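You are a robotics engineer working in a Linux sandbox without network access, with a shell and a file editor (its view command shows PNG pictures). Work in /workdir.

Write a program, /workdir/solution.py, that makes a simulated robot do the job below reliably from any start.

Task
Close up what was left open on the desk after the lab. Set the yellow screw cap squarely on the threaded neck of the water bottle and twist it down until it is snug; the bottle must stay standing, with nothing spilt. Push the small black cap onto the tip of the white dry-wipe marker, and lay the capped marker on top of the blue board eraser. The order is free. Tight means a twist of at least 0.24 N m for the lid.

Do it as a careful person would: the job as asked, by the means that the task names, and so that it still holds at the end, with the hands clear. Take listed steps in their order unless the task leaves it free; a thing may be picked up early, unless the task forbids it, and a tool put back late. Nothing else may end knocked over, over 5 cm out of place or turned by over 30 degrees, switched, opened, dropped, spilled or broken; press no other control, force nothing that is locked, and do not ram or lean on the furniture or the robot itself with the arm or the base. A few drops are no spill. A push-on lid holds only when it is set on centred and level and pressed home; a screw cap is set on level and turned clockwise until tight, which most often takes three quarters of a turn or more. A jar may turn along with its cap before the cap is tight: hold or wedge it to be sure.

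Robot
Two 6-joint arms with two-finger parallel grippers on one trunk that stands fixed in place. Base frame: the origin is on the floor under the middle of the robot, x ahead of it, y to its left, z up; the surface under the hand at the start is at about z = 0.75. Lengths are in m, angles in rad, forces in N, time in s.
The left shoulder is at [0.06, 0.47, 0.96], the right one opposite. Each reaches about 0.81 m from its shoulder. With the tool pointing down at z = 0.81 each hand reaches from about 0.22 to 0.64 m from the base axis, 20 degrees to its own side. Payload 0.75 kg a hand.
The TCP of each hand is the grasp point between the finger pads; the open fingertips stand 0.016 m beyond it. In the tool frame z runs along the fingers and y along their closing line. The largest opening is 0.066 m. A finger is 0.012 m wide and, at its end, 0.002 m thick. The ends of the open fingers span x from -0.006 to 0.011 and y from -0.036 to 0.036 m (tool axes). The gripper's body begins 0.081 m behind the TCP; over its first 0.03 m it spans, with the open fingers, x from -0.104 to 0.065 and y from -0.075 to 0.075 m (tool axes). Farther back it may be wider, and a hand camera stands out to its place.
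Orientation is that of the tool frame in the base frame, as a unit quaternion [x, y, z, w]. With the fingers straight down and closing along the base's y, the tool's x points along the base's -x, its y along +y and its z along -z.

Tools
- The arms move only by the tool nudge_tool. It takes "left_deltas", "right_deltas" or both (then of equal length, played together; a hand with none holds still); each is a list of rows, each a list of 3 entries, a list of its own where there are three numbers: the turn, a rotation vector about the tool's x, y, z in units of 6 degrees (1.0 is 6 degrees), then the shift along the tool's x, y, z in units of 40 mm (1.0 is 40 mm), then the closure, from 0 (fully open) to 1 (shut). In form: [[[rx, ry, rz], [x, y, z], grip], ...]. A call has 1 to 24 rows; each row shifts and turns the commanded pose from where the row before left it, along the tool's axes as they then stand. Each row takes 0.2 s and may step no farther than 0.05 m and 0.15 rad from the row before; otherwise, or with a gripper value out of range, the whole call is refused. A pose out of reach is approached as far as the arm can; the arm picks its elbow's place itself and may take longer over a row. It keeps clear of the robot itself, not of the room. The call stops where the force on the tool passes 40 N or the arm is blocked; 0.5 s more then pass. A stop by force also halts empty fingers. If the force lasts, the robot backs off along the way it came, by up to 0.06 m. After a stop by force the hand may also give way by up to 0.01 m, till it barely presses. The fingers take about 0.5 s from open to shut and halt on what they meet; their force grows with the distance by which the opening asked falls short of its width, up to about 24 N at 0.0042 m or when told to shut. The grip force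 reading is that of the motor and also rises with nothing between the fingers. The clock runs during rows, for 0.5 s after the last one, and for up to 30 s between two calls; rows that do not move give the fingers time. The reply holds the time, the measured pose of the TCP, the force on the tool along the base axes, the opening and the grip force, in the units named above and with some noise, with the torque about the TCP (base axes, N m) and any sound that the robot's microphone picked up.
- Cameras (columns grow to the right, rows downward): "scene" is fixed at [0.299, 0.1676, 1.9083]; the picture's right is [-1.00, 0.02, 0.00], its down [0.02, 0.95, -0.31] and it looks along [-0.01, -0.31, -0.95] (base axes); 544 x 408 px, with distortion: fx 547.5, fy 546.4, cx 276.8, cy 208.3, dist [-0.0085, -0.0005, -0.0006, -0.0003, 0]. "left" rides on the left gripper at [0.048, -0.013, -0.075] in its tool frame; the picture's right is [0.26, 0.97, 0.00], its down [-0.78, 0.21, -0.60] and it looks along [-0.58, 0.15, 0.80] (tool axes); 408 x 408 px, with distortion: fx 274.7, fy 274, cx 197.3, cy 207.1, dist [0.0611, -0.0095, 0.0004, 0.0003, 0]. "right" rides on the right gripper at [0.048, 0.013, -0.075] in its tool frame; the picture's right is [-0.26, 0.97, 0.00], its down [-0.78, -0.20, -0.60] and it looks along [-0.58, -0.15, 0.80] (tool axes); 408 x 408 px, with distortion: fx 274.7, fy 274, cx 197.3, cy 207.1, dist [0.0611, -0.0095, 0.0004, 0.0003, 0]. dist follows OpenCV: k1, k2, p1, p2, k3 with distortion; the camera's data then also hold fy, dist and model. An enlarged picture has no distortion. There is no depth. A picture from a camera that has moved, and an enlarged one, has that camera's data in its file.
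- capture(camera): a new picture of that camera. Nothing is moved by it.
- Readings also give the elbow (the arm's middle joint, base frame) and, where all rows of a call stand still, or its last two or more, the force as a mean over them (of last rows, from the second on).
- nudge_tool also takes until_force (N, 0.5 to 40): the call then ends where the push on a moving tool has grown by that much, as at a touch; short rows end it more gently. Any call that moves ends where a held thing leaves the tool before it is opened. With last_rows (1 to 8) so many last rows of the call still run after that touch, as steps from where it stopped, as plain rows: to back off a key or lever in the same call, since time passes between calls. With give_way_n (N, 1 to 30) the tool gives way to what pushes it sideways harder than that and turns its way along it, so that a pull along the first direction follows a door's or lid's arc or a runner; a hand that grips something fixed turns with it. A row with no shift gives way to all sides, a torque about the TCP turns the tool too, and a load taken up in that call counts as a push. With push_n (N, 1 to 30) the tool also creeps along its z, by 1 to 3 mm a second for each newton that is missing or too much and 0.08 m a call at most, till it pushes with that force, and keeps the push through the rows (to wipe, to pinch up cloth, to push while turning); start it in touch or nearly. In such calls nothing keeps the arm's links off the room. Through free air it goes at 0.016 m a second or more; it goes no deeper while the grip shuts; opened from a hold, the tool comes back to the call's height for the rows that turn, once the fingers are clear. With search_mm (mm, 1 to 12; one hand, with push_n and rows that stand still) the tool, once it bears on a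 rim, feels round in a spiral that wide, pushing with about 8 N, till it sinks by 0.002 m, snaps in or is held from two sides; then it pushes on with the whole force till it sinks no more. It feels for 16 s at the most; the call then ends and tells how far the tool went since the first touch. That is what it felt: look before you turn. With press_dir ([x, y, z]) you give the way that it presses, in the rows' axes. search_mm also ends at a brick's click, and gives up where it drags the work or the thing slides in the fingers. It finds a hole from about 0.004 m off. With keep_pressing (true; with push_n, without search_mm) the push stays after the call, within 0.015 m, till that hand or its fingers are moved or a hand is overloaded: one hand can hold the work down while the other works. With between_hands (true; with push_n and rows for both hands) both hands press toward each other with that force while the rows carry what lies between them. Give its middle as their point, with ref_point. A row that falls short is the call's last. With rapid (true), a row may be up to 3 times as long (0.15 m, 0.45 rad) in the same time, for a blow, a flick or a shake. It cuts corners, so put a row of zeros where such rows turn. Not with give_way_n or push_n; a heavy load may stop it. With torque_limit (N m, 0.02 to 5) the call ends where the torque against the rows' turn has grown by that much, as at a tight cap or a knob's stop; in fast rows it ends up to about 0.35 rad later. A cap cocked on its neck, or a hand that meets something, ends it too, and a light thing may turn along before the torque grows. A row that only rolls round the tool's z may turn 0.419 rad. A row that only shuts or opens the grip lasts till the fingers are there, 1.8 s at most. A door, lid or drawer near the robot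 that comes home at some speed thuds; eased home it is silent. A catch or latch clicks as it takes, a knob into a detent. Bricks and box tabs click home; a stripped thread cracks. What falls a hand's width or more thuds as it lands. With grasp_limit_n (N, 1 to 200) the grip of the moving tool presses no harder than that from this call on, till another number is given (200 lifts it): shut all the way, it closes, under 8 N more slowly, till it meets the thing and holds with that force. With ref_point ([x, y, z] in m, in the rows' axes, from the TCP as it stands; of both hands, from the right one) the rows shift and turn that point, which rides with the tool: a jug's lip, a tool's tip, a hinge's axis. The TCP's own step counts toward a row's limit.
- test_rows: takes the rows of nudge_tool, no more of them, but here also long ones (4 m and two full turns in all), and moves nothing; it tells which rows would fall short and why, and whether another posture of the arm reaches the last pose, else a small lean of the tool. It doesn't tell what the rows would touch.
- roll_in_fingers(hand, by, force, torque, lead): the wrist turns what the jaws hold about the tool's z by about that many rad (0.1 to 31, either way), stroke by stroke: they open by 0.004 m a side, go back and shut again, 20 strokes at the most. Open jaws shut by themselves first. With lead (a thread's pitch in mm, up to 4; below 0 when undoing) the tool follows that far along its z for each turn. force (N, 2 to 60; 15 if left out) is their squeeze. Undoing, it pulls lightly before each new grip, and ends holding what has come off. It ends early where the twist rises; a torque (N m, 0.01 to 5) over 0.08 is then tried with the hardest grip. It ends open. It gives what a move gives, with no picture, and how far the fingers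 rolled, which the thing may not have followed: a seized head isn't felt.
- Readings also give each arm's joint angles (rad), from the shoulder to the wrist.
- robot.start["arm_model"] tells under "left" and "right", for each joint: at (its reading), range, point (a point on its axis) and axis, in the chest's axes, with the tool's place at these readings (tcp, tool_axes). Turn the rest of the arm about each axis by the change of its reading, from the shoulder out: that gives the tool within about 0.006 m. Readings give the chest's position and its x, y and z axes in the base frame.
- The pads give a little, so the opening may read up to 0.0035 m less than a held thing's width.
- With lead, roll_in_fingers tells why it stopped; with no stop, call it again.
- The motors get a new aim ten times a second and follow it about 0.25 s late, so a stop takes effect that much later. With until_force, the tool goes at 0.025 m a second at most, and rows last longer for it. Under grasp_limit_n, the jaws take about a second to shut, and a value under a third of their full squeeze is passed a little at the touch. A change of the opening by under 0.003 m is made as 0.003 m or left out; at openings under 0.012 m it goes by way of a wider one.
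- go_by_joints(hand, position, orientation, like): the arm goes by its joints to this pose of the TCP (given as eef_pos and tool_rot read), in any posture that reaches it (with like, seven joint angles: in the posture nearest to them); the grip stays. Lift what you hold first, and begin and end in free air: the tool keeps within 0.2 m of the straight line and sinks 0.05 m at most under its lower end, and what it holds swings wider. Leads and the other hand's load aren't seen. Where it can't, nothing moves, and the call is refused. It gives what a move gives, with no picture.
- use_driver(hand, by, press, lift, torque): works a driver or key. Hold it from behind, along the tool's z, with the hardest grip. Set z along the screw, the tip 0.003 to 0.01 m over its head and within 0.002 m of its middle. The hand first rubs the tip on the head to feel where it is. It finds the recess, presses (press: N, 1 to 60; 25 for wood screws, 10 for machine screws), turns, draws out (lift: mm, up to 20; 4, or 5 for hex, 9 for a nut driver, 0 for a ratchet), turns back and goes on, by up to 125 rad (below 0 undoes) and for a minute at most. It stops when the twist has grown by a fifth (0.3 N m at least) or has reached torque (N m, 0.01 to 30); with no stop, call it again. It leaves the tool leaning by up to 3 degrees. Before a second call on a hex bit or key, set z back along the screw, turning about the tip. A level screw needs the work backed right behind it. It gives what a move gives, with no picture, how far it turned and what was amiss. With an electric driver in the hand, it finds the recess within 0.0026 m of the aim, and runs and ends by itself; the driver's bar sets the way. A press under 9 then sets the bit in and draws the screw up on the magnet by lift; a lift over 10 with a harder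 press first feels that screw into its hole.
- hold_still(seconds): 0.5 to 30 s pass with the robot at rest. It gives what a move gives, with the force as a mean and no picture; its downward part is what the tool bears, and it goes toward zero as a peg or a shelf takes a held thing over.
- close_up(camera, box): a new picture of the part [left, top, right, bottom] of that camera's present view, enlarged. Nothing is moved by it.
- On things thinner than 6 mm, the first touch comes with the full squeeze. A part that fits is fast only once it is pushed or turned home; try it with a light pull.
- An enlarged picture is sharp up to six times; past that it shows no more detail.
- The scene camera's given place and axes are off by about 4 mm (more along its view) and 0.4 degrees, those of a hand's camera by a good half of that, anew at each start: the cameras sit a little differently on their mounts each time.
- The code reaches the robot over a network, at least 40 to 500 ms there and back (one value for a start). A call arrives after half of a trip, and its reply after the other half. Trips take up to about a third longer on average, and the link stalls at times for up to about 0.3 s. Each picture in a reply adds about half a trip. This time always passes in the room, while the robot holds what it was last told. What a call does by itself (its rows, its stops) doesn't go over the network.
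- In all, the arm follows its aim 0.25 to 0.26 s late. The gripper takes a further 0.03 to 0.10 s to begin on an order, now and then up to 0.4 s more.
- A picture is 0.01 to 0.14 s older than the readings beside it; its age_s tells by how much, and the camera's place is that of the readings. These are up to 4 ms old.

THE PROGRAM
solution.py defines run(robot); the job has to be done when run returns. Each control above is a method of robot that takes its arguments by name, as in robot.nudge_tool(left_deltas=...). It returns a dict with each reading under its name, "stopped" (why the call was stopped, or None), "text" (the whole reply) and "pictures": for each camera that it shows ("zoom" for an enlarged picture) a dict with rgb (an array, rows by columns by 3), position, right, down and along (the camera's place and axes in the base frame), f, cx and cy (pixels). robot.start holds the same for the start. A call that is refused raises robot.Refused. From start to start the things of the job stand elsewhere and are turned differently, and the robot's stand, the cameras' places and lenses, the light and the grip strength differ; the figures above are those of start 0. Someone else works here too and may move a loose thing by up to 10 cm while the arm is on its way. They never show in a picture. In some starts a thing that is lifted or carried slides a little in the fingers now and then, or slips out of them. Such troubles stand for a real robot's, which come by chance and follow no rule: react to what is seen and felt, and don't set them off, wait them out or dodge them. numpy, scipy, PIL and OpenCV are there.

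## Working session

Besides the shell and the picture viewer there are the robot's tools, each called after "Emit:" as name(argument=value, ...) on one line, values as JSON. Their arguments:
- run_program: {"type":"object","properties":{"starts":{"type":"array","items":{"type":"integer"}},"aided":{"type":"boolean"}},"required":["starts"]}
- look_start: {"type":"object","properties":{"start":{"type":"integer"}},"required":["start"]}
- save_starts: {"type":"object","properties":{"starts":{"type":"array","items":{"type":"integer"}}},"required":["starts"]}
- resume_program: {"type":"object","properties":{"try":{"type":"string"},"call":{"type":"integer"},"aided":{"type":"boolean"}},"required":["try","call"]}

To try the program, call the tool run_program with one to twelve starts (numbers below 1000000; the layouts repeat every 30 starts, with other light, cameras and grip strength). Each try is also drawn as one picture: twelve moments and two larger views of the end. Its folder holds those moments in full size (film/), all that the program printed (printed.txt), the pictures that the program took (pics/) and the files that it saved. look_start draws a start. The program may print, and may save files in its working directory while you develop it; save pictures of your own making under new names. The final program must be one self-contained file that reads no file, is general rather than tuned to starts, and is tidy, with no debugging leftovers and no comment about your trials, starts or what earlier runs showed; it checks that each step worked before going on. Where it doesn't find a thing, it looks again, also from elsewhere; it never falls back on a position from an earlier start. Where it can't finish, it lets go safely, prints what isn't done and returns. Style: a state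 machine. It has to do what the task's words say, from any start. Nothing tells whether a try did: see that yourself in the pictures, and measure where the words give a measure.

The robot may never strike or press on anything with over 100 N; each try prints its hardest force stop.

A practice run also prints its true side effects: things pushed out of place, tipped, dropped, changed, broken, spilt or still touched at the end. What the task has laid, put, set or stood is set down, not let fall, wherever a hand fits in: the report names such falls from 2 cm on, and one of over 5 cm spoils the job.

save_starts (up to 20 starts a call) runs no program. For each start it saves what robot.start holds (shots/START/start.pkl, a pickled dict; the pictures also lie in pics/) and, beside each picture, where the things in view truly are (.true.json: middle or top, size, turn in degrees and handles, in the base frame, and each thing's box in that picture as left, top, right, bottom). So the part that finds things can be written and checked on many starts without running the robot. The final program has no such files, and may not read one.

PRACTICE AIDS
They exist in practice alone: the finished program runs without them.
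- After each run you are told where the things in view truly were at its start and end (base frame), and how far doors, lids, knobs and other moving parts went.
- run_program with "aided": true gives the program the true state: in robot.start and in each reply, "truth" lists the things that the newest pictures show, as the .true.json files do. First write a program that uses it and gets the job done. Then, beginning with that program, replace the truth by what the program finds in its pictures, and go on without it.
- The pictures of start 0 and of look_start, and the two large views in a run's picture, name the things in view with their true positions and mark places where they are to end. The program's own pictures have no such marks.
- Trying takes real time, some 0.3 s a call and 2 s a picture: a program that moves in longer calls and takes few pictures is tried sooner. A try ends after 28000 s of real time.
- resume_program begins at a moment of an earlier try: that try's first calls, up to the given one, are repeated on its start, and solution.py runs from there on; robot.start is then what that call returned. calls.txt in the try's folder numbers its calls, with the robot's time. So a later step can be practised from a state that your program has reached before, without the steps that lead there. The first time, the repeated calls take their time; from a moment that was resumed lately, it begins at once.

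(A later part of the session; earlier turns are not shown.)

```bash
cd /workdir; ls; ls src dev; wc -l src/*; cat src/a_geometry.py src/b_vision.py
```

```text
dev
pics
runs
shots
solution.py
src
start0
dev:
D.npy
__pycache__
build.sh
core.py
dims.py
extract.py
fake.py
fing0.py
fing1.py
fing2.py
fit0.py
fr.py
fr2.py
got.pkl
grip0.py
h.py
kin.py
lay.py
lib.py
look.py
m0.png
m12.png
m18.png
m24.png
m6.png
mont.py
o.png
o1.png
o2.png
ortho0.py
ov.py
plot.py
reg0.py
reg1.py
replay.py
show.py
sub.py
t_21.py
t_b.py
t_bot.py
t_c.py
t_cov.py
t_d.py
t_det.py
t_dim.py
t_e.py
t_e2.py
t_f.py
t_fit.py
t_fr.py
t_g.py
t_h.py
t_ik.py
t_k.py
t_l.py
t_lid.py
t_m.py
t_map.py
t_p2.py
t_plan.py
t_prof.py
t_prof2.py
t_prof3.py
t_prof4.py
t_q.py
t_s.py
t_sv.py
t_wall.py
t_y.py
tab.py
tab2.py
v_004_start3.pkl
v_004_start8.pkl
v_006_start0.pkl
v_010_start10.pkl
v_013_start11.pkl
v_013_start21.pkl
v_013_start22.pkl
v_013_start27.pkl
v_013_start28.pkl
v_013_start37.pkl
v_013_start4.pkl
v_013_start5.pkl
vis.py

src:
a_geometry.py
b_vision.py
c_arm.py
d_things.py
e_plan.py
f_job.py
g_states.py
  168 src/a_geometry.py
  380 src/b_vision.py
  335 src/c_arm.py
  251 src/d_things.py
  256 src/e_plan.py
  258 src/f_job.py
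  406 src/g_states.py
 2054 total
import copy
from collections import namedtuple
from contextlib import contextmanager, suppress
from functools import lru_cache

import cv2
import numpy as np
from scipy.optimize import least_squares
from scipy.spatial import cKDTree
from scipy.spatial.transform import Rotation

MM = 0.001
DEG = np.pi / 180
DESK_Z = 0.75
UP = np.array([0.0, 0.0, 1.0])


class Setback(Exception):
    """A step did not work; the state machine looks again and decides anew."""


# ------------------------------------------------------------------ geometry

def unit(v):
    return np.asarray(v, float) / np.linalg.norm(v)


def flat(v):
    return np.array([v[0], v[1], 0.0])


def heading(angle):
    return np.array([np.cos(angle), np.sin(angle), 0.0])


def azimuth(v):
    return float(np.arctan2(v[1], v[0]))


def wrap(angle):
    return (angle + np.pi) % (2 * np.pi) - np.pi


def angle_between(a, b):
    return float(np.arctan2(np.linalg.norm(np.cross(a, b)), np.dot(a, b)))


def rot_x(a):
    c, s = np.cos(a), np.sin(a)
    return np.array([[1, 0, 0], [0, c, -s], [0, s, c]])


def rot_y(a):
    c, s = np.cos(a), np.sin(a)
    return np.array([[c, 0, s], [0, 1, 0], [-s, 0, c]])


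def rot_z(a):
    c, s = np.cos(a), np.sin(a)
    return np.array([[c, -s, 0], [s, c, 0], [0, 0, 1]])


def turn(vector):
    return cv2.Rodrigues(np.array(vector, float))[0]


def turn_of(matrix):
    return Rotation.from_matrix(matrix).as_rotvec()


def swing(a, b):
    """The least turn that takes direction a to direction b."""
    axis = np.cross(a, b)
    if np.linalg.norm(axis) < 1e-9:
        axis = np.cross(a, np.eye(3)[np.argmin(np.abs(a))])
    return turn(unit(axis) * angle_between(a, b))


def pointing(yaw, lean=0.0, roll=0.0):
    """Tool axes: fingers down, the camera looking toward `yaw`, then leant that way and rolled."""
    return rot_z(yaw) @ rot_y(-lean) @ np.diag([-1.0, 1.0, -1.0]) @ rot_z(roll)


def frame(z, y):
    """Axes with this z, and a y as near to the given one as can be."""
    x = unit(np.cross(y, z))
    return np.array([x, np.cross(unit(z), x), unit(z)]).T


def lever(offset):
    """Turns a small shift and turn at one point into those at another point so far off."""
    return np.block([[np.eye(3), np.cross(offset, np.eye(3))], [np.zeros((3, 3)), np.eye(3)]])


class Pose:
    def __init__(self, p=(0, 0, 0), R=np.eye(3)):
        self.p, self.R = np.array(p, float), np.array(R, float)

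    def __matmul__(self, other):
        return Pose(self.p + self.R @ other.p, self.R @ other.R)

    def inverse(self):
        return Pose(-self.R.T @ self.p, self.R.T)

    def place(self, points):
        return np.asarray(points) @ self.R.T + self.p

    def local(self, points):
        return (np.asarray(points) - self.p) @ self.R

    def moved(self, shift, rotation=(0, 0, 0)):
        """Shifted, and turned about its own origin, along the outer frame's axes."""
        return Pose(self.p + shift, turn(rotation) @ self.R)

    def gap_to(self, other):
        return np.r_[other.p - self.p, turn_of(other.R @ self.R.T)]

    def toward(self, other, share):
        gap = self.gap_to(other) * share
        return self.moved(gap[:3], gap[3:])

    @property
    def axis(self):
        return self.R[:, 2]


# ---------------------------------------------------------------- kinematics

UPPER_ARM = np.array([0.05955, 0.0, 0.3])
FOREARM, HAND = 0.3, 0.1998
JOINT_LOW = np.array([-3.05, -1.81, 0.04, -3.05, -1.83, -3.05])
JOINT_HIGH = np.array([3.05, 1.22, 3.10, 3.05, 2.19, 3.05])


def chain(shoulder, q):
    """The tool's pose, and a point on each joint's axis with that axis."""
    upper = rot_z(q[0]) @ rot_y(q[1])
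    elbow = shoulder + upper @ UPPER_ARM
    fore = upper @ rot_y(q[2] - np.pi / 2)
    wrist = elbow + FOREARM * fore[:, 0]
    hand = fore @ rot_x(q[3]) @ rot_y(q[4])
    tool = Pose(wrist + HAND * hand[:, 0], hand @ rot_x(q[5]) @ rot_y(np.pi / 2))
    points = np.array([shoulder, shoulder, elbow, wrist, wrist, wrist])
    axes = np.array([UP, upper[:, 1], upper[:, 1], fore[:, 0], hand[:, 1], hand[:, 0]])
    return tool, points, axes


def jacobian(shoulder, q):
    tool, points, axes = chain(shoulder, q)
    return np.hstack([np.cross(axes, tool.p - points), axes]).T


def joints_for(shoulder, tool):
    """Joint angles (elbow up, wrist bent forward) for a tool pose, or None where it is out of reach."""
    w = tool.p - HAND * tool.axis - shoulder
    upper, bend = np.linalg.norm(UPPER_ARM), np.arctan2(UPPER_ARM[0], UPPER_ARM[2])
    cosine = (w @ w - upper ** 2 - FOREARM ** 2) / (2 * upper * FOREARM)
    if abs(cosine) >= 1:
        return None
    elbow = np.arccos(cosine)
    lift = np.arctan2(np.hypot(w[0], w[1]), w[2]) - np.arctan2(
        FOREARM * np.sin(elbow), upper + FOREARM * cosine)
    arm = [azimuth(w), lift - bend, elbow + bend]
    m = (rot_z(arm[0]) @ rot_y(lift + elbow - np.pi / 2)).T @ tool.R @ rot_y(-np.pi / 2)
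    return np.array(arm + [np.arctan2(m[1, 0], -m[2, 0]), np.arccos(np.clip(m[0, 0], -1, 1)),
                           np.arctan2(m[0, 1], m[0, 2])])


# ------------------------------------------------------------------ pictures

class View:
    """An undistorted picture with the pose of its camera."""

    def __init__(self, picture):
        self.K = np.array([[picture["f"], 0, picture["cx"]],
                           [0, picture.get("fy", picture["f"]), picture["cy"]], [0, 0, 1.0]])
        self.rgb = np.ascontiguousarray(picture["rgb"])
        self.size = self.rgb.shape[1::-1]
        if "dist" in picture:
            maps = cv2.initUndistortRectifyMap(self.K, np.array(picture["dist"], float), None,
                                               self.K, self.size, cv2.CV_32FC1)
            self.rgb = cv2.remap(self.rgb, *maps, cv2.INTER_CUBIC)
        axes = np.array([picture["right"], picture["down"], picture["along"]]).T
        self.pose = Pose(picture["position"], Rotation.from_matrix(axes).as_matrix())
        self.hidden = np.zeros(self.size[::-1], bool)
        wood = self.rgb[is_wood(self.rgb)]
        self.wood = np.median(wood, 0) if len(wood) > 500 else np.array([190.0, 145.0, 105.0])

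    def project(self, points):
        d = self.pose.local(points) @ self.K.T
        return d[..., :2] / np.maximum(d[..., 2:], 1e-4)

    def rays(self, pixels):
        pixels = np.asarray(pixels, float)
        straight = np.concatenate([pixels, np.ones_like(pixels[..., :1])], -1)
        return straight @ np.linalg.inv(self.K).T @ self.pose.R.T

    def on_level(self, pixels, z=DESK_Z):
        d = self.rays(pixels)
        return self.pose.p + d * (z - self.pose.p[2]) / np.minimum(d[..., 2:], -1e-6)

    def homography(self, z=DESK_Z):
        x, y, height = self.pose.p
        return self.K @ self.pose.R.T @ np.array([[1, 0, -x], [0, 1, -y], [0, 0, z - height]])

    def pixels(self):
        return np.stack(np.meshgrid(np.arange(self.size[0]), np.arange(self.size[1])), -1)

    def pixel_size(self, point):
        return np.maximum(self.pose.local(point)[..., 2], 0.01) / self.K[0, 0]

    def shows(self, points, margin=3):
        u = np.round(self.project(np.atleast_2d(points))).astype(int)
        inside = np.all((u >= margin) & (u < np.array(self.size) - margin), -1)
        inside[inside] = ~self.hidden[u[inside, 1], u[inside, 0]]
        return inside

    def colours(self, points):
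        pixels = self.project(points).astype(np.float32)
        return cv2.remap(self.rgb, pixels[None, :, 0], pixels[None, :, 1], cv2.INTER_LINEAR)[0].astype(np.float32)

    def hide(self, points, margin):
        """Marks the outline of a convex part as hiding what lies behind it."""
        points = points[self.pose.local(points)[:, 2] > 5 * MM]
        if len(points) >= 3:
            hull = cv2.convexHull(np.clip(self.project(points), -2e4, 2e4).astype(np.int32))
            mask = cv2.fillConvexPoly(np.zeros(self.hidden.shape, np.uint8), hull, 1)
            self.hidden = self.hidden | grow(mask, 2 * margin + 1)


def shrink(mask, n):
    return cv2.erode(mask.astype(np.uint8), np.ones((n, n), np.uint8), borderValue=0) > 0


def grow(mask, n):
    return cv2.dilate(mask.astype(np.uint8), np.ones((n, n), np.uint8)) > 0


def blur(image, sigma, mask=None):
    if mask is None:
        return cv2.GaussianBlur(image, (0, 0), sigma)
    weight = mask.astype(np.float32)
    return blur(image * weight, sigma) / (blur(weight, sigma) + 1e-4)


def channels(rgb):
    return np.moveaxis(np.asarray(rgb, np.float32), -1, 0)


def is_wood(rgb):
    r, g, b = channels(blur(rgb, 1.0))
    return (r > 60) & (r - b > 0.13 * r) & (r > 1.04 * g) & (b > 0.3 * r)


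def lightness(rgb):
    return np.log(np.maximum(np.asarray(rgb, np.float32) @ np.float32([0.2, 0.45, 0.35]), 0) + 10)


def grain(shade, mask):
    detail = blur(shade, 0.8, mask) - blur(shade, 4.0, mask)
    contrast = np.sqrt(blur(detail * detail, 12, mask) + 0.004 ** 2)
    return np.clip(detail / contrast, -2.5, 2.5) * mask


class DeskMap:
    """The desk top's wood grain seen from above. It tells where a hand camera truly is."""

    CELL, ORIGIN, SIZE = 0.5 * MM, np.array([0.05, -0.7]), (1800, 2000)

    def __init__(self):
        self.to_metres = np.array([[self.CELL, 0, self.ORIGIN[0]],
                                   [0, self.CELL, self.ORIGIN[1]], [0, 0, 1]])
        self.shade = np.zeros(self.SIZE[::-1], np.float32)
        self.wood = np.zeros(self.SIZE[::-1], bool)

    def add(self, view):
        """Fills in the wood that this view shows and the map lacks."""
        warp = view.homography() @ self.to_metres
        rays = view.rays(view.pixels())
        sharp = (DESK_Z - view.pose.p[2]) / np.minimum(rays[..., 2], -1e-6) < 1.6 * MM * view.K[0, 0]
        usable = shrink(is_wood(view.rgb) & ~view.hidden & sharp, 5).astype(np.uint8)
        wood = cv2.warpPerspective(usable, warp, self.SIZE, flags=cv2.WARP_INVERSE_MAP) > 0
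        shade = cv2.warpPerspective(lightness(view.rgb), warp, self.SIZE,
                                    flags=cv2.INTER_CUBIC | cv2.WARP_INVERSE_MAP)
        coarse = blur(shade[::4, ::4].copy(), 5, wood[::4, ::4])
        new = wood & ~self.wood
        self.shade[new] = (shade - cv2.resize(coarse, self.SIZE))[new]
        self.wood |= wood

    def expected(self, view):
        """The grain as this view should show it, and where it is known."""
        warp = view.homography() @ self.to_metres
        triple = np.array([[3, 0, 1], [0, 3, 1], [0, 0, 1.0]])
        large = cv2.warpPerspective(self.shade, triple @ warp, (3 * view.size[0], 3 * view.size[1]))
        shade = cv2.resize(large, view.size, interpolation=cv2.INTER_AREA)
        known = cv2.warpPerspective(self.wood.astype(np.uint8), warp, view.size,
                                    flags=cv2.INTER_NEAREST) > 0
        rays = view.rays(view.pixels())
        known &= rays[..., 2] < -0.25 * np.linalg.norm(rays, axis=-1)
        return grain(shade, known), known

    def match_patches(self, view, seen, wood, reach, half=18, step=14):
        """Moves the view's pose to where most patches of grain agree; gives their number."""
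        expected = np.pad(self.expected(view)[0], reach)
        cover = cv2.blur(wood.astype(np.float32), (2 * half + 1,) * 2)
        pairs = []
        for y in range(half, view.size[1] - half, step):
            for x in range(half, view.size[0] - half, step):
                if cover[y, x] < 0.85:
                    continue
                patch = seen[y - half:y + half + 1, x - half:x + half + 1]
                window = expected[y - half:y + half + 2 * reach + 1, x - half:x + half + 2 * reach + 1]
                score = cv2.matchTemplate(window, patch, cv2.TM_CCORR) / ((patch * patch).sum() + 1)
                row, column = np.unravel_index(score.argmax(), score.shape)
                if score[row, column] > 0.35:
                    pairs.append((x, y, x + column - reach, y + row - reach))
        if len(pairs) < 12:
            return 0
        pairs = np.array(pairs, float)
        pixels, points = pairs[:, :2].copy(), view.on_level(pairs[:, 2:])
        found, _, _, agreeing = cv2.solvePnPRansac(
            points, pixels, view.K, None, iterationsCount=1500, reprojectionError=2.0,
            confidence=0.9999, flags=cv2.SOLVEPNP_AP3P)
        if not found or len(agreeing) < 10:
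            return 0
        pixels, points, start = pixels[agreeing.ravel()], points[agreeing.ravel()], view.pose

        def misfit(x):
            view.pose = start.moved(x[:3], x[3:])
            return np.r_[(view.project(points) - pixels).ravel(), x[:3] / 0.01, x[3:] / 0.05]

        misfit(least_squares(misfit, np.zeros(6)).x)
        return len(agreeing)

    def align(self, view, seen, wood):
        """Polishes the view's pose pixel by pixel; gives its covariance, or None on a poor match."""
        local = view.rays(view.pixels()) @ view.pose.R
        seen_slope = np.gradient(seen)
        for _ in range(6):
            expected, known = self.expected(view)
            use = shrink(known & wood, 3)
            if use.sum() < 5000:
                return None
            likeness = blur(expected * seen, 8, use) / np.sqrt(
                blur(expected ** 2, 8, use) * blur(seen ** 2, 8, use) + 1e-6)
            x, y = local[use, 0], local[use, 1]
            nearness = local[use] @ view.pose.R[2] / (DESK_Z - view.pose.p[2])
            zero = np.zeros_like(x)
            across = np.stack([nearness, zero, -x * nearness, -x * y, 1 + x * x, -y], -1)
            along = np.stack([zero, nearness, -y * nearness, -1 - y * y, x * y, x], -1)
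            first, second = (view.K[0, 0] * (gx[use, None] * across + gy[use, None] * along)
                             for gy, gx in (np.gradient(expected), seen_slope))
            weight = np.clip(likeness[use, None], 0, 1) ** 3
            normal = (first * weight).T @ second
            normal = (normal + normal.T) / 2
            if np.linalg.eigvalsh(normal)[0] <= 0:
                return None
            step = np.linalg.solve(normal, ((first + second) / 2 * weight).T @ (seen - expected)[use])
            view.pose = view.pose.moved(view.pose.R @ step[:3], view.pose.R @ step[3:])
            if np.abs(step).max() < 1e-4:
                break
        good = likeness[use] > 0.6
        if good.mean() < 0.45 or good.sum() < 4000:
            return None
        axes = np.kron(np.eye(2), view.pose.R)
        return 10 * axes @ np.linalg.inv(normal) @ axes.T

    def locate(self, view):
        """Corrects the view's pose in place; gives its covariance, or None and leaves the pose."""
        wood = shrink(is_wood(view.rgb) & ~view.hidden, 7)
        seen, guess = grain(lightness(view.rgb), wood), view.pose
        for reaches in ((6,), (45, 6)):
            if all(self.match_patches(view, seen, wood, reach) for reach in reaches):
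                covariance = self.align(view, seen, wood)
                if covariance is not None:
                    return covariance
            view.pose = guess
        return None


# ----------------------------------------------------------- fitting outlines

def yellowness(rgb):
    r, g, b = channels(rgb)
    return (np.minimum(r, 1.25 * g) - b - 1.5 * np.maximum(r - 1.25 * g, 0)) / (r + b + 30)


def whiteness(rgb):
    r, _, b = channels(rgb)
    return 0.5 * np.log(np.maximum(b, 0) + 10) - np.abs(r - b) / (r + b + 30) * 2


def blackness(rgb):
    return -0.5 * np.log(np.maximum(channels(rgb)[0], 0) + 15)


def yellow_edge(inner, outer):
    return yellowness(inner) - yellowness(outer)


def black_edge(inner, outer):
    return blackness(inner) - blackness(outer)


def white_edge(inner, outer):
    """White plastic in the shade may be duller than what lies behind it; so any change of colour counts a little."""
    r, g, b = channels(np.log(np.maximum(inner, 0) + 10) - np.log(np.maximum(outer, 0) + 10))
    change = np.sqrt((0.6 * g) ** 2 + (0.7 * (r - b)) ** 2 + (1.5 * (r + b - 2 * g)) ** 2)
    pale = np.clip((whiteness(inner) - 1.5) / 0.3, 0, 1)
    return np.maximum(whiteness(inner) - whiteness(outer), pale * np.minimum(1.5 * change, 0.12 + 0.4 * change))


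def ring(radius, z, n=48):
    a = np.linspace(0, 2 * np.pi, n, endpoint=False)
    return np.stack([radius * np.cos(a), radius * np.sin(a), np.full(n, z)], -1)


def turned(*profile):
    """Points on a round body about z, from (radius, z) pairs in millimetres."""
    return np.vstack([ring(r * MM, z * MM) for r, z in profile])


class Outline:
    """The outline of a convex body, where the edge's `score` is `least` or more; `keep` picks a part of it."""

    def __init__(self, body, score, least, keep=None):
        self.body, self.score, self.least, self.keep = body, score, least, keep

    def edges(self, view, pose):
        """Points of the body that lie on the edge in this view, with the edge's normals."""
        pixels = view.project(pose.place(self.body))
        order = cv2.convexHull(pixels.astype(np.float32), returnPoints=False).ravel()
        order = np.r_[order, order[0]]
        sides = np.diff(pixels[order], axis=0)
        lengths = np.linalg.norm(sides, axis=1) + 1e-9
        ends = np.cumsum(lengths)
        at = np.linspace(0, ends[-1], int(np.clip(ends[-1] / 2.5, 24, 220)), endpoint=False)
        side = np.searchsorted(ends, at, side="right")
        share = (1 - (ends[side] - at) / lengths[side])[:, None]
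        points = self.body[order[side]] * (1 - share) + self.body[order[side + 1]] * share
        normals = np.stack([sides[side, 1], -sides[side, 0]], -1) / lengths[side, None]
        outward = np.sum(normals * (pixels[order[side]] - pixels.mean(0)), 1) > 0
        kept = slice(None) if self.keep is None else self.keep(points, pose.local(view.pose.p))
        return points[kept], np.where(outward[:, None], normals, -normals)[kept]


class Border:
    """A line around a round body, with the outer side of its edge along z (`way` 1) or against it (-1)."""

    def __init__(self, radius, z, way, score, least):
        self.body, self.way, self.score, self.least = turned((radius, z)), way, score, least

    def edges(self, view, pose):
        eye = pose.local(view.pose.p) - self.body
        outward = self.body * [1, 1, 0] / self.body[0, 0]
        points = self.body[np.sum(eye * outward, 1) > 0.45 * np.linalg.norm(eye[:, :2], axis=1)]
        pixels, around, along = (view.project(pose.place(points + step))
                                 for step in (0, 0.01 * np.cross(UP, points), self.way * 0.1 * MM * UP))
        normals = (around - pixels)[:, ::-1] * [1, -1]
        normals *= np.sign(np.sum(normals * (along - pixels), 1, keepdims=True))
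        return points, normals / (np.linalg.norm(normals, axis=1, keepdims=True) + 1e-9)


def find_edges(view, pixels, normals, score, reach, least):
    """How far along each normal the edge lies; NaN where none shows."""
    steps = np.arange(-2 * reach - 7, 2 * reach + 8) / 2
    at = (pixels[:, None] + normals[:, None] * steps[:, None]).astype(np.float32)
    colours = cv2.remap(view.rgb.astype(np.float32), at[..., 0], at[..., 1], cv2.INTER_LINEAR)
    blocked = cv2.remap(view.hidden.astype(np.uint8), at[..., 0], at[..., 1], cv2.INTER_NEAREST,
                        borderValue=1)
    fall = score((colours[:, 2:-12] + colours[:, 4:-10]) / 2, (colours[:, 10:-4] + colours[:, 12:-2]) / 2)
    fall[grow_along(blocked, 9)[:, 7:-7]] = 0
    best = np.argmax(fall * np.exp(-0.5 * (steps[7:-7] / (1.2 * reach + 1)) ** 2), axis=1)
    rows = np.arange(len(best))
    window = colours[rows[:, None], best[:, None] + np.arange(1, 14)]
    inner, outer = window[:, :2].mean(1), window[:, -2:].mean(1)
    contrast = inner - outer
    share = np.einsum("nkc,nc->nk", window - outer[:, None], contrast) / (
        np.sum(contrast ** 2, 1, keepdims=True) + 1)
    offset = steps[best + 7] + (np.clip(share, 0, 1).sum(1) - 6.5) / 2
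    return np.where(fall[rows, best] > least, offset, np.nan)


def grow_along(mask, n):
    return cv2.dilate(mask.astype(np.uint8), np.ones((1, n), np.uint8)) > 0


class Fit:
    """A fitted pose, the share of the outline in sight, and the share of that which agreed."""

    def __init__(self, pose, in_sight=0.0, agreed=0.0):
        self.pose, self.in_sight, self.agreed = pose, in_sight, agreed

    def holds(self, in_sight=0.5, agreed=0.6):
        return self.in_sight >= in_sight and self.agreed >= agreed


SWELL, TRUST = 0.3 * MM, 1.0


def fit_outline(views, parts, pose_of, spread, search):
    """Fits the pose `pose_of(x)` so that the parts' edges lie on edges in the views.

    `spread` tells how far each x may be from zero and `search` how far, in metres, an edge may
    be from its place. Blur and light make outlines swell or shrink a little; that is fitted too.
    """
    spread = np.r_[spread, SWELL]
    x = np.zeros(len(spread))
    for search_share in (1.0, 0.5, 0.25, 0.0, 0.0):
        pose, found, total, in_sight = pose_of(x[:-1]), [], 0, 0
        for view in views:
            if view.pose.local(pose.p)[2] < 0.02:
                continue
            size = view.pixel_size(pose.p)
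            reach = int(np.clip(search * search_share / size, 2, 40))
            for part in parts:
                points, normals = part.edges(view, pose)
                total += len(points)
                shown = view.shows(pose.place(points)) if len(points) else np.zeros(0, bool)
                if not shown.any():
                    continue
                points, normals = points[shown], normals[shown]
                pixels = view.project(pose.place(points))
                swelling = isinstance(part, Outline) / view.pixel_size(pose.place(points))
                pixels = pixels + normals * x[-1] * swelling[:, None]
                offset = find_edges(view, pixels, normals, part.score, reach, part.least)
                ok = ~np.isnan(offset)
                in_sight += len(points)
                found.append((view, points[ok], normals[ok], pixels[ok] + normals[ok] * offset[ok, None],
                              swelling[ok], max(0.5, 0.25 * MM / size)))
        if sum(len(entry[1]) for entry in found) < 8:
            return Fit(pose)

        def distances(y):
            placed = pose_of(y[:-1])
            return np.concatenate([(np.sum((v.project(placed.place(p)) - e) * n, 1) + y[-1] * s) / noise
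                                   for v, p, n, e, s, noise in found])

        softness = 1 + 6 * search_share

        def misfit(y):
            d = distances(y)
            return np.r_[np.sign(d) * softness * np.sqrt(np.log1p((d / softness) ** 2)), TRUST * y / spread]

        x = least_squares(misfit, x, x_scale=spread, max_nfev=25).x
    return Fit(pose_of(x[:-1]), in_sight / total, np.sum(np.abs(distances(x)) < 2.2) / in_sight)
```

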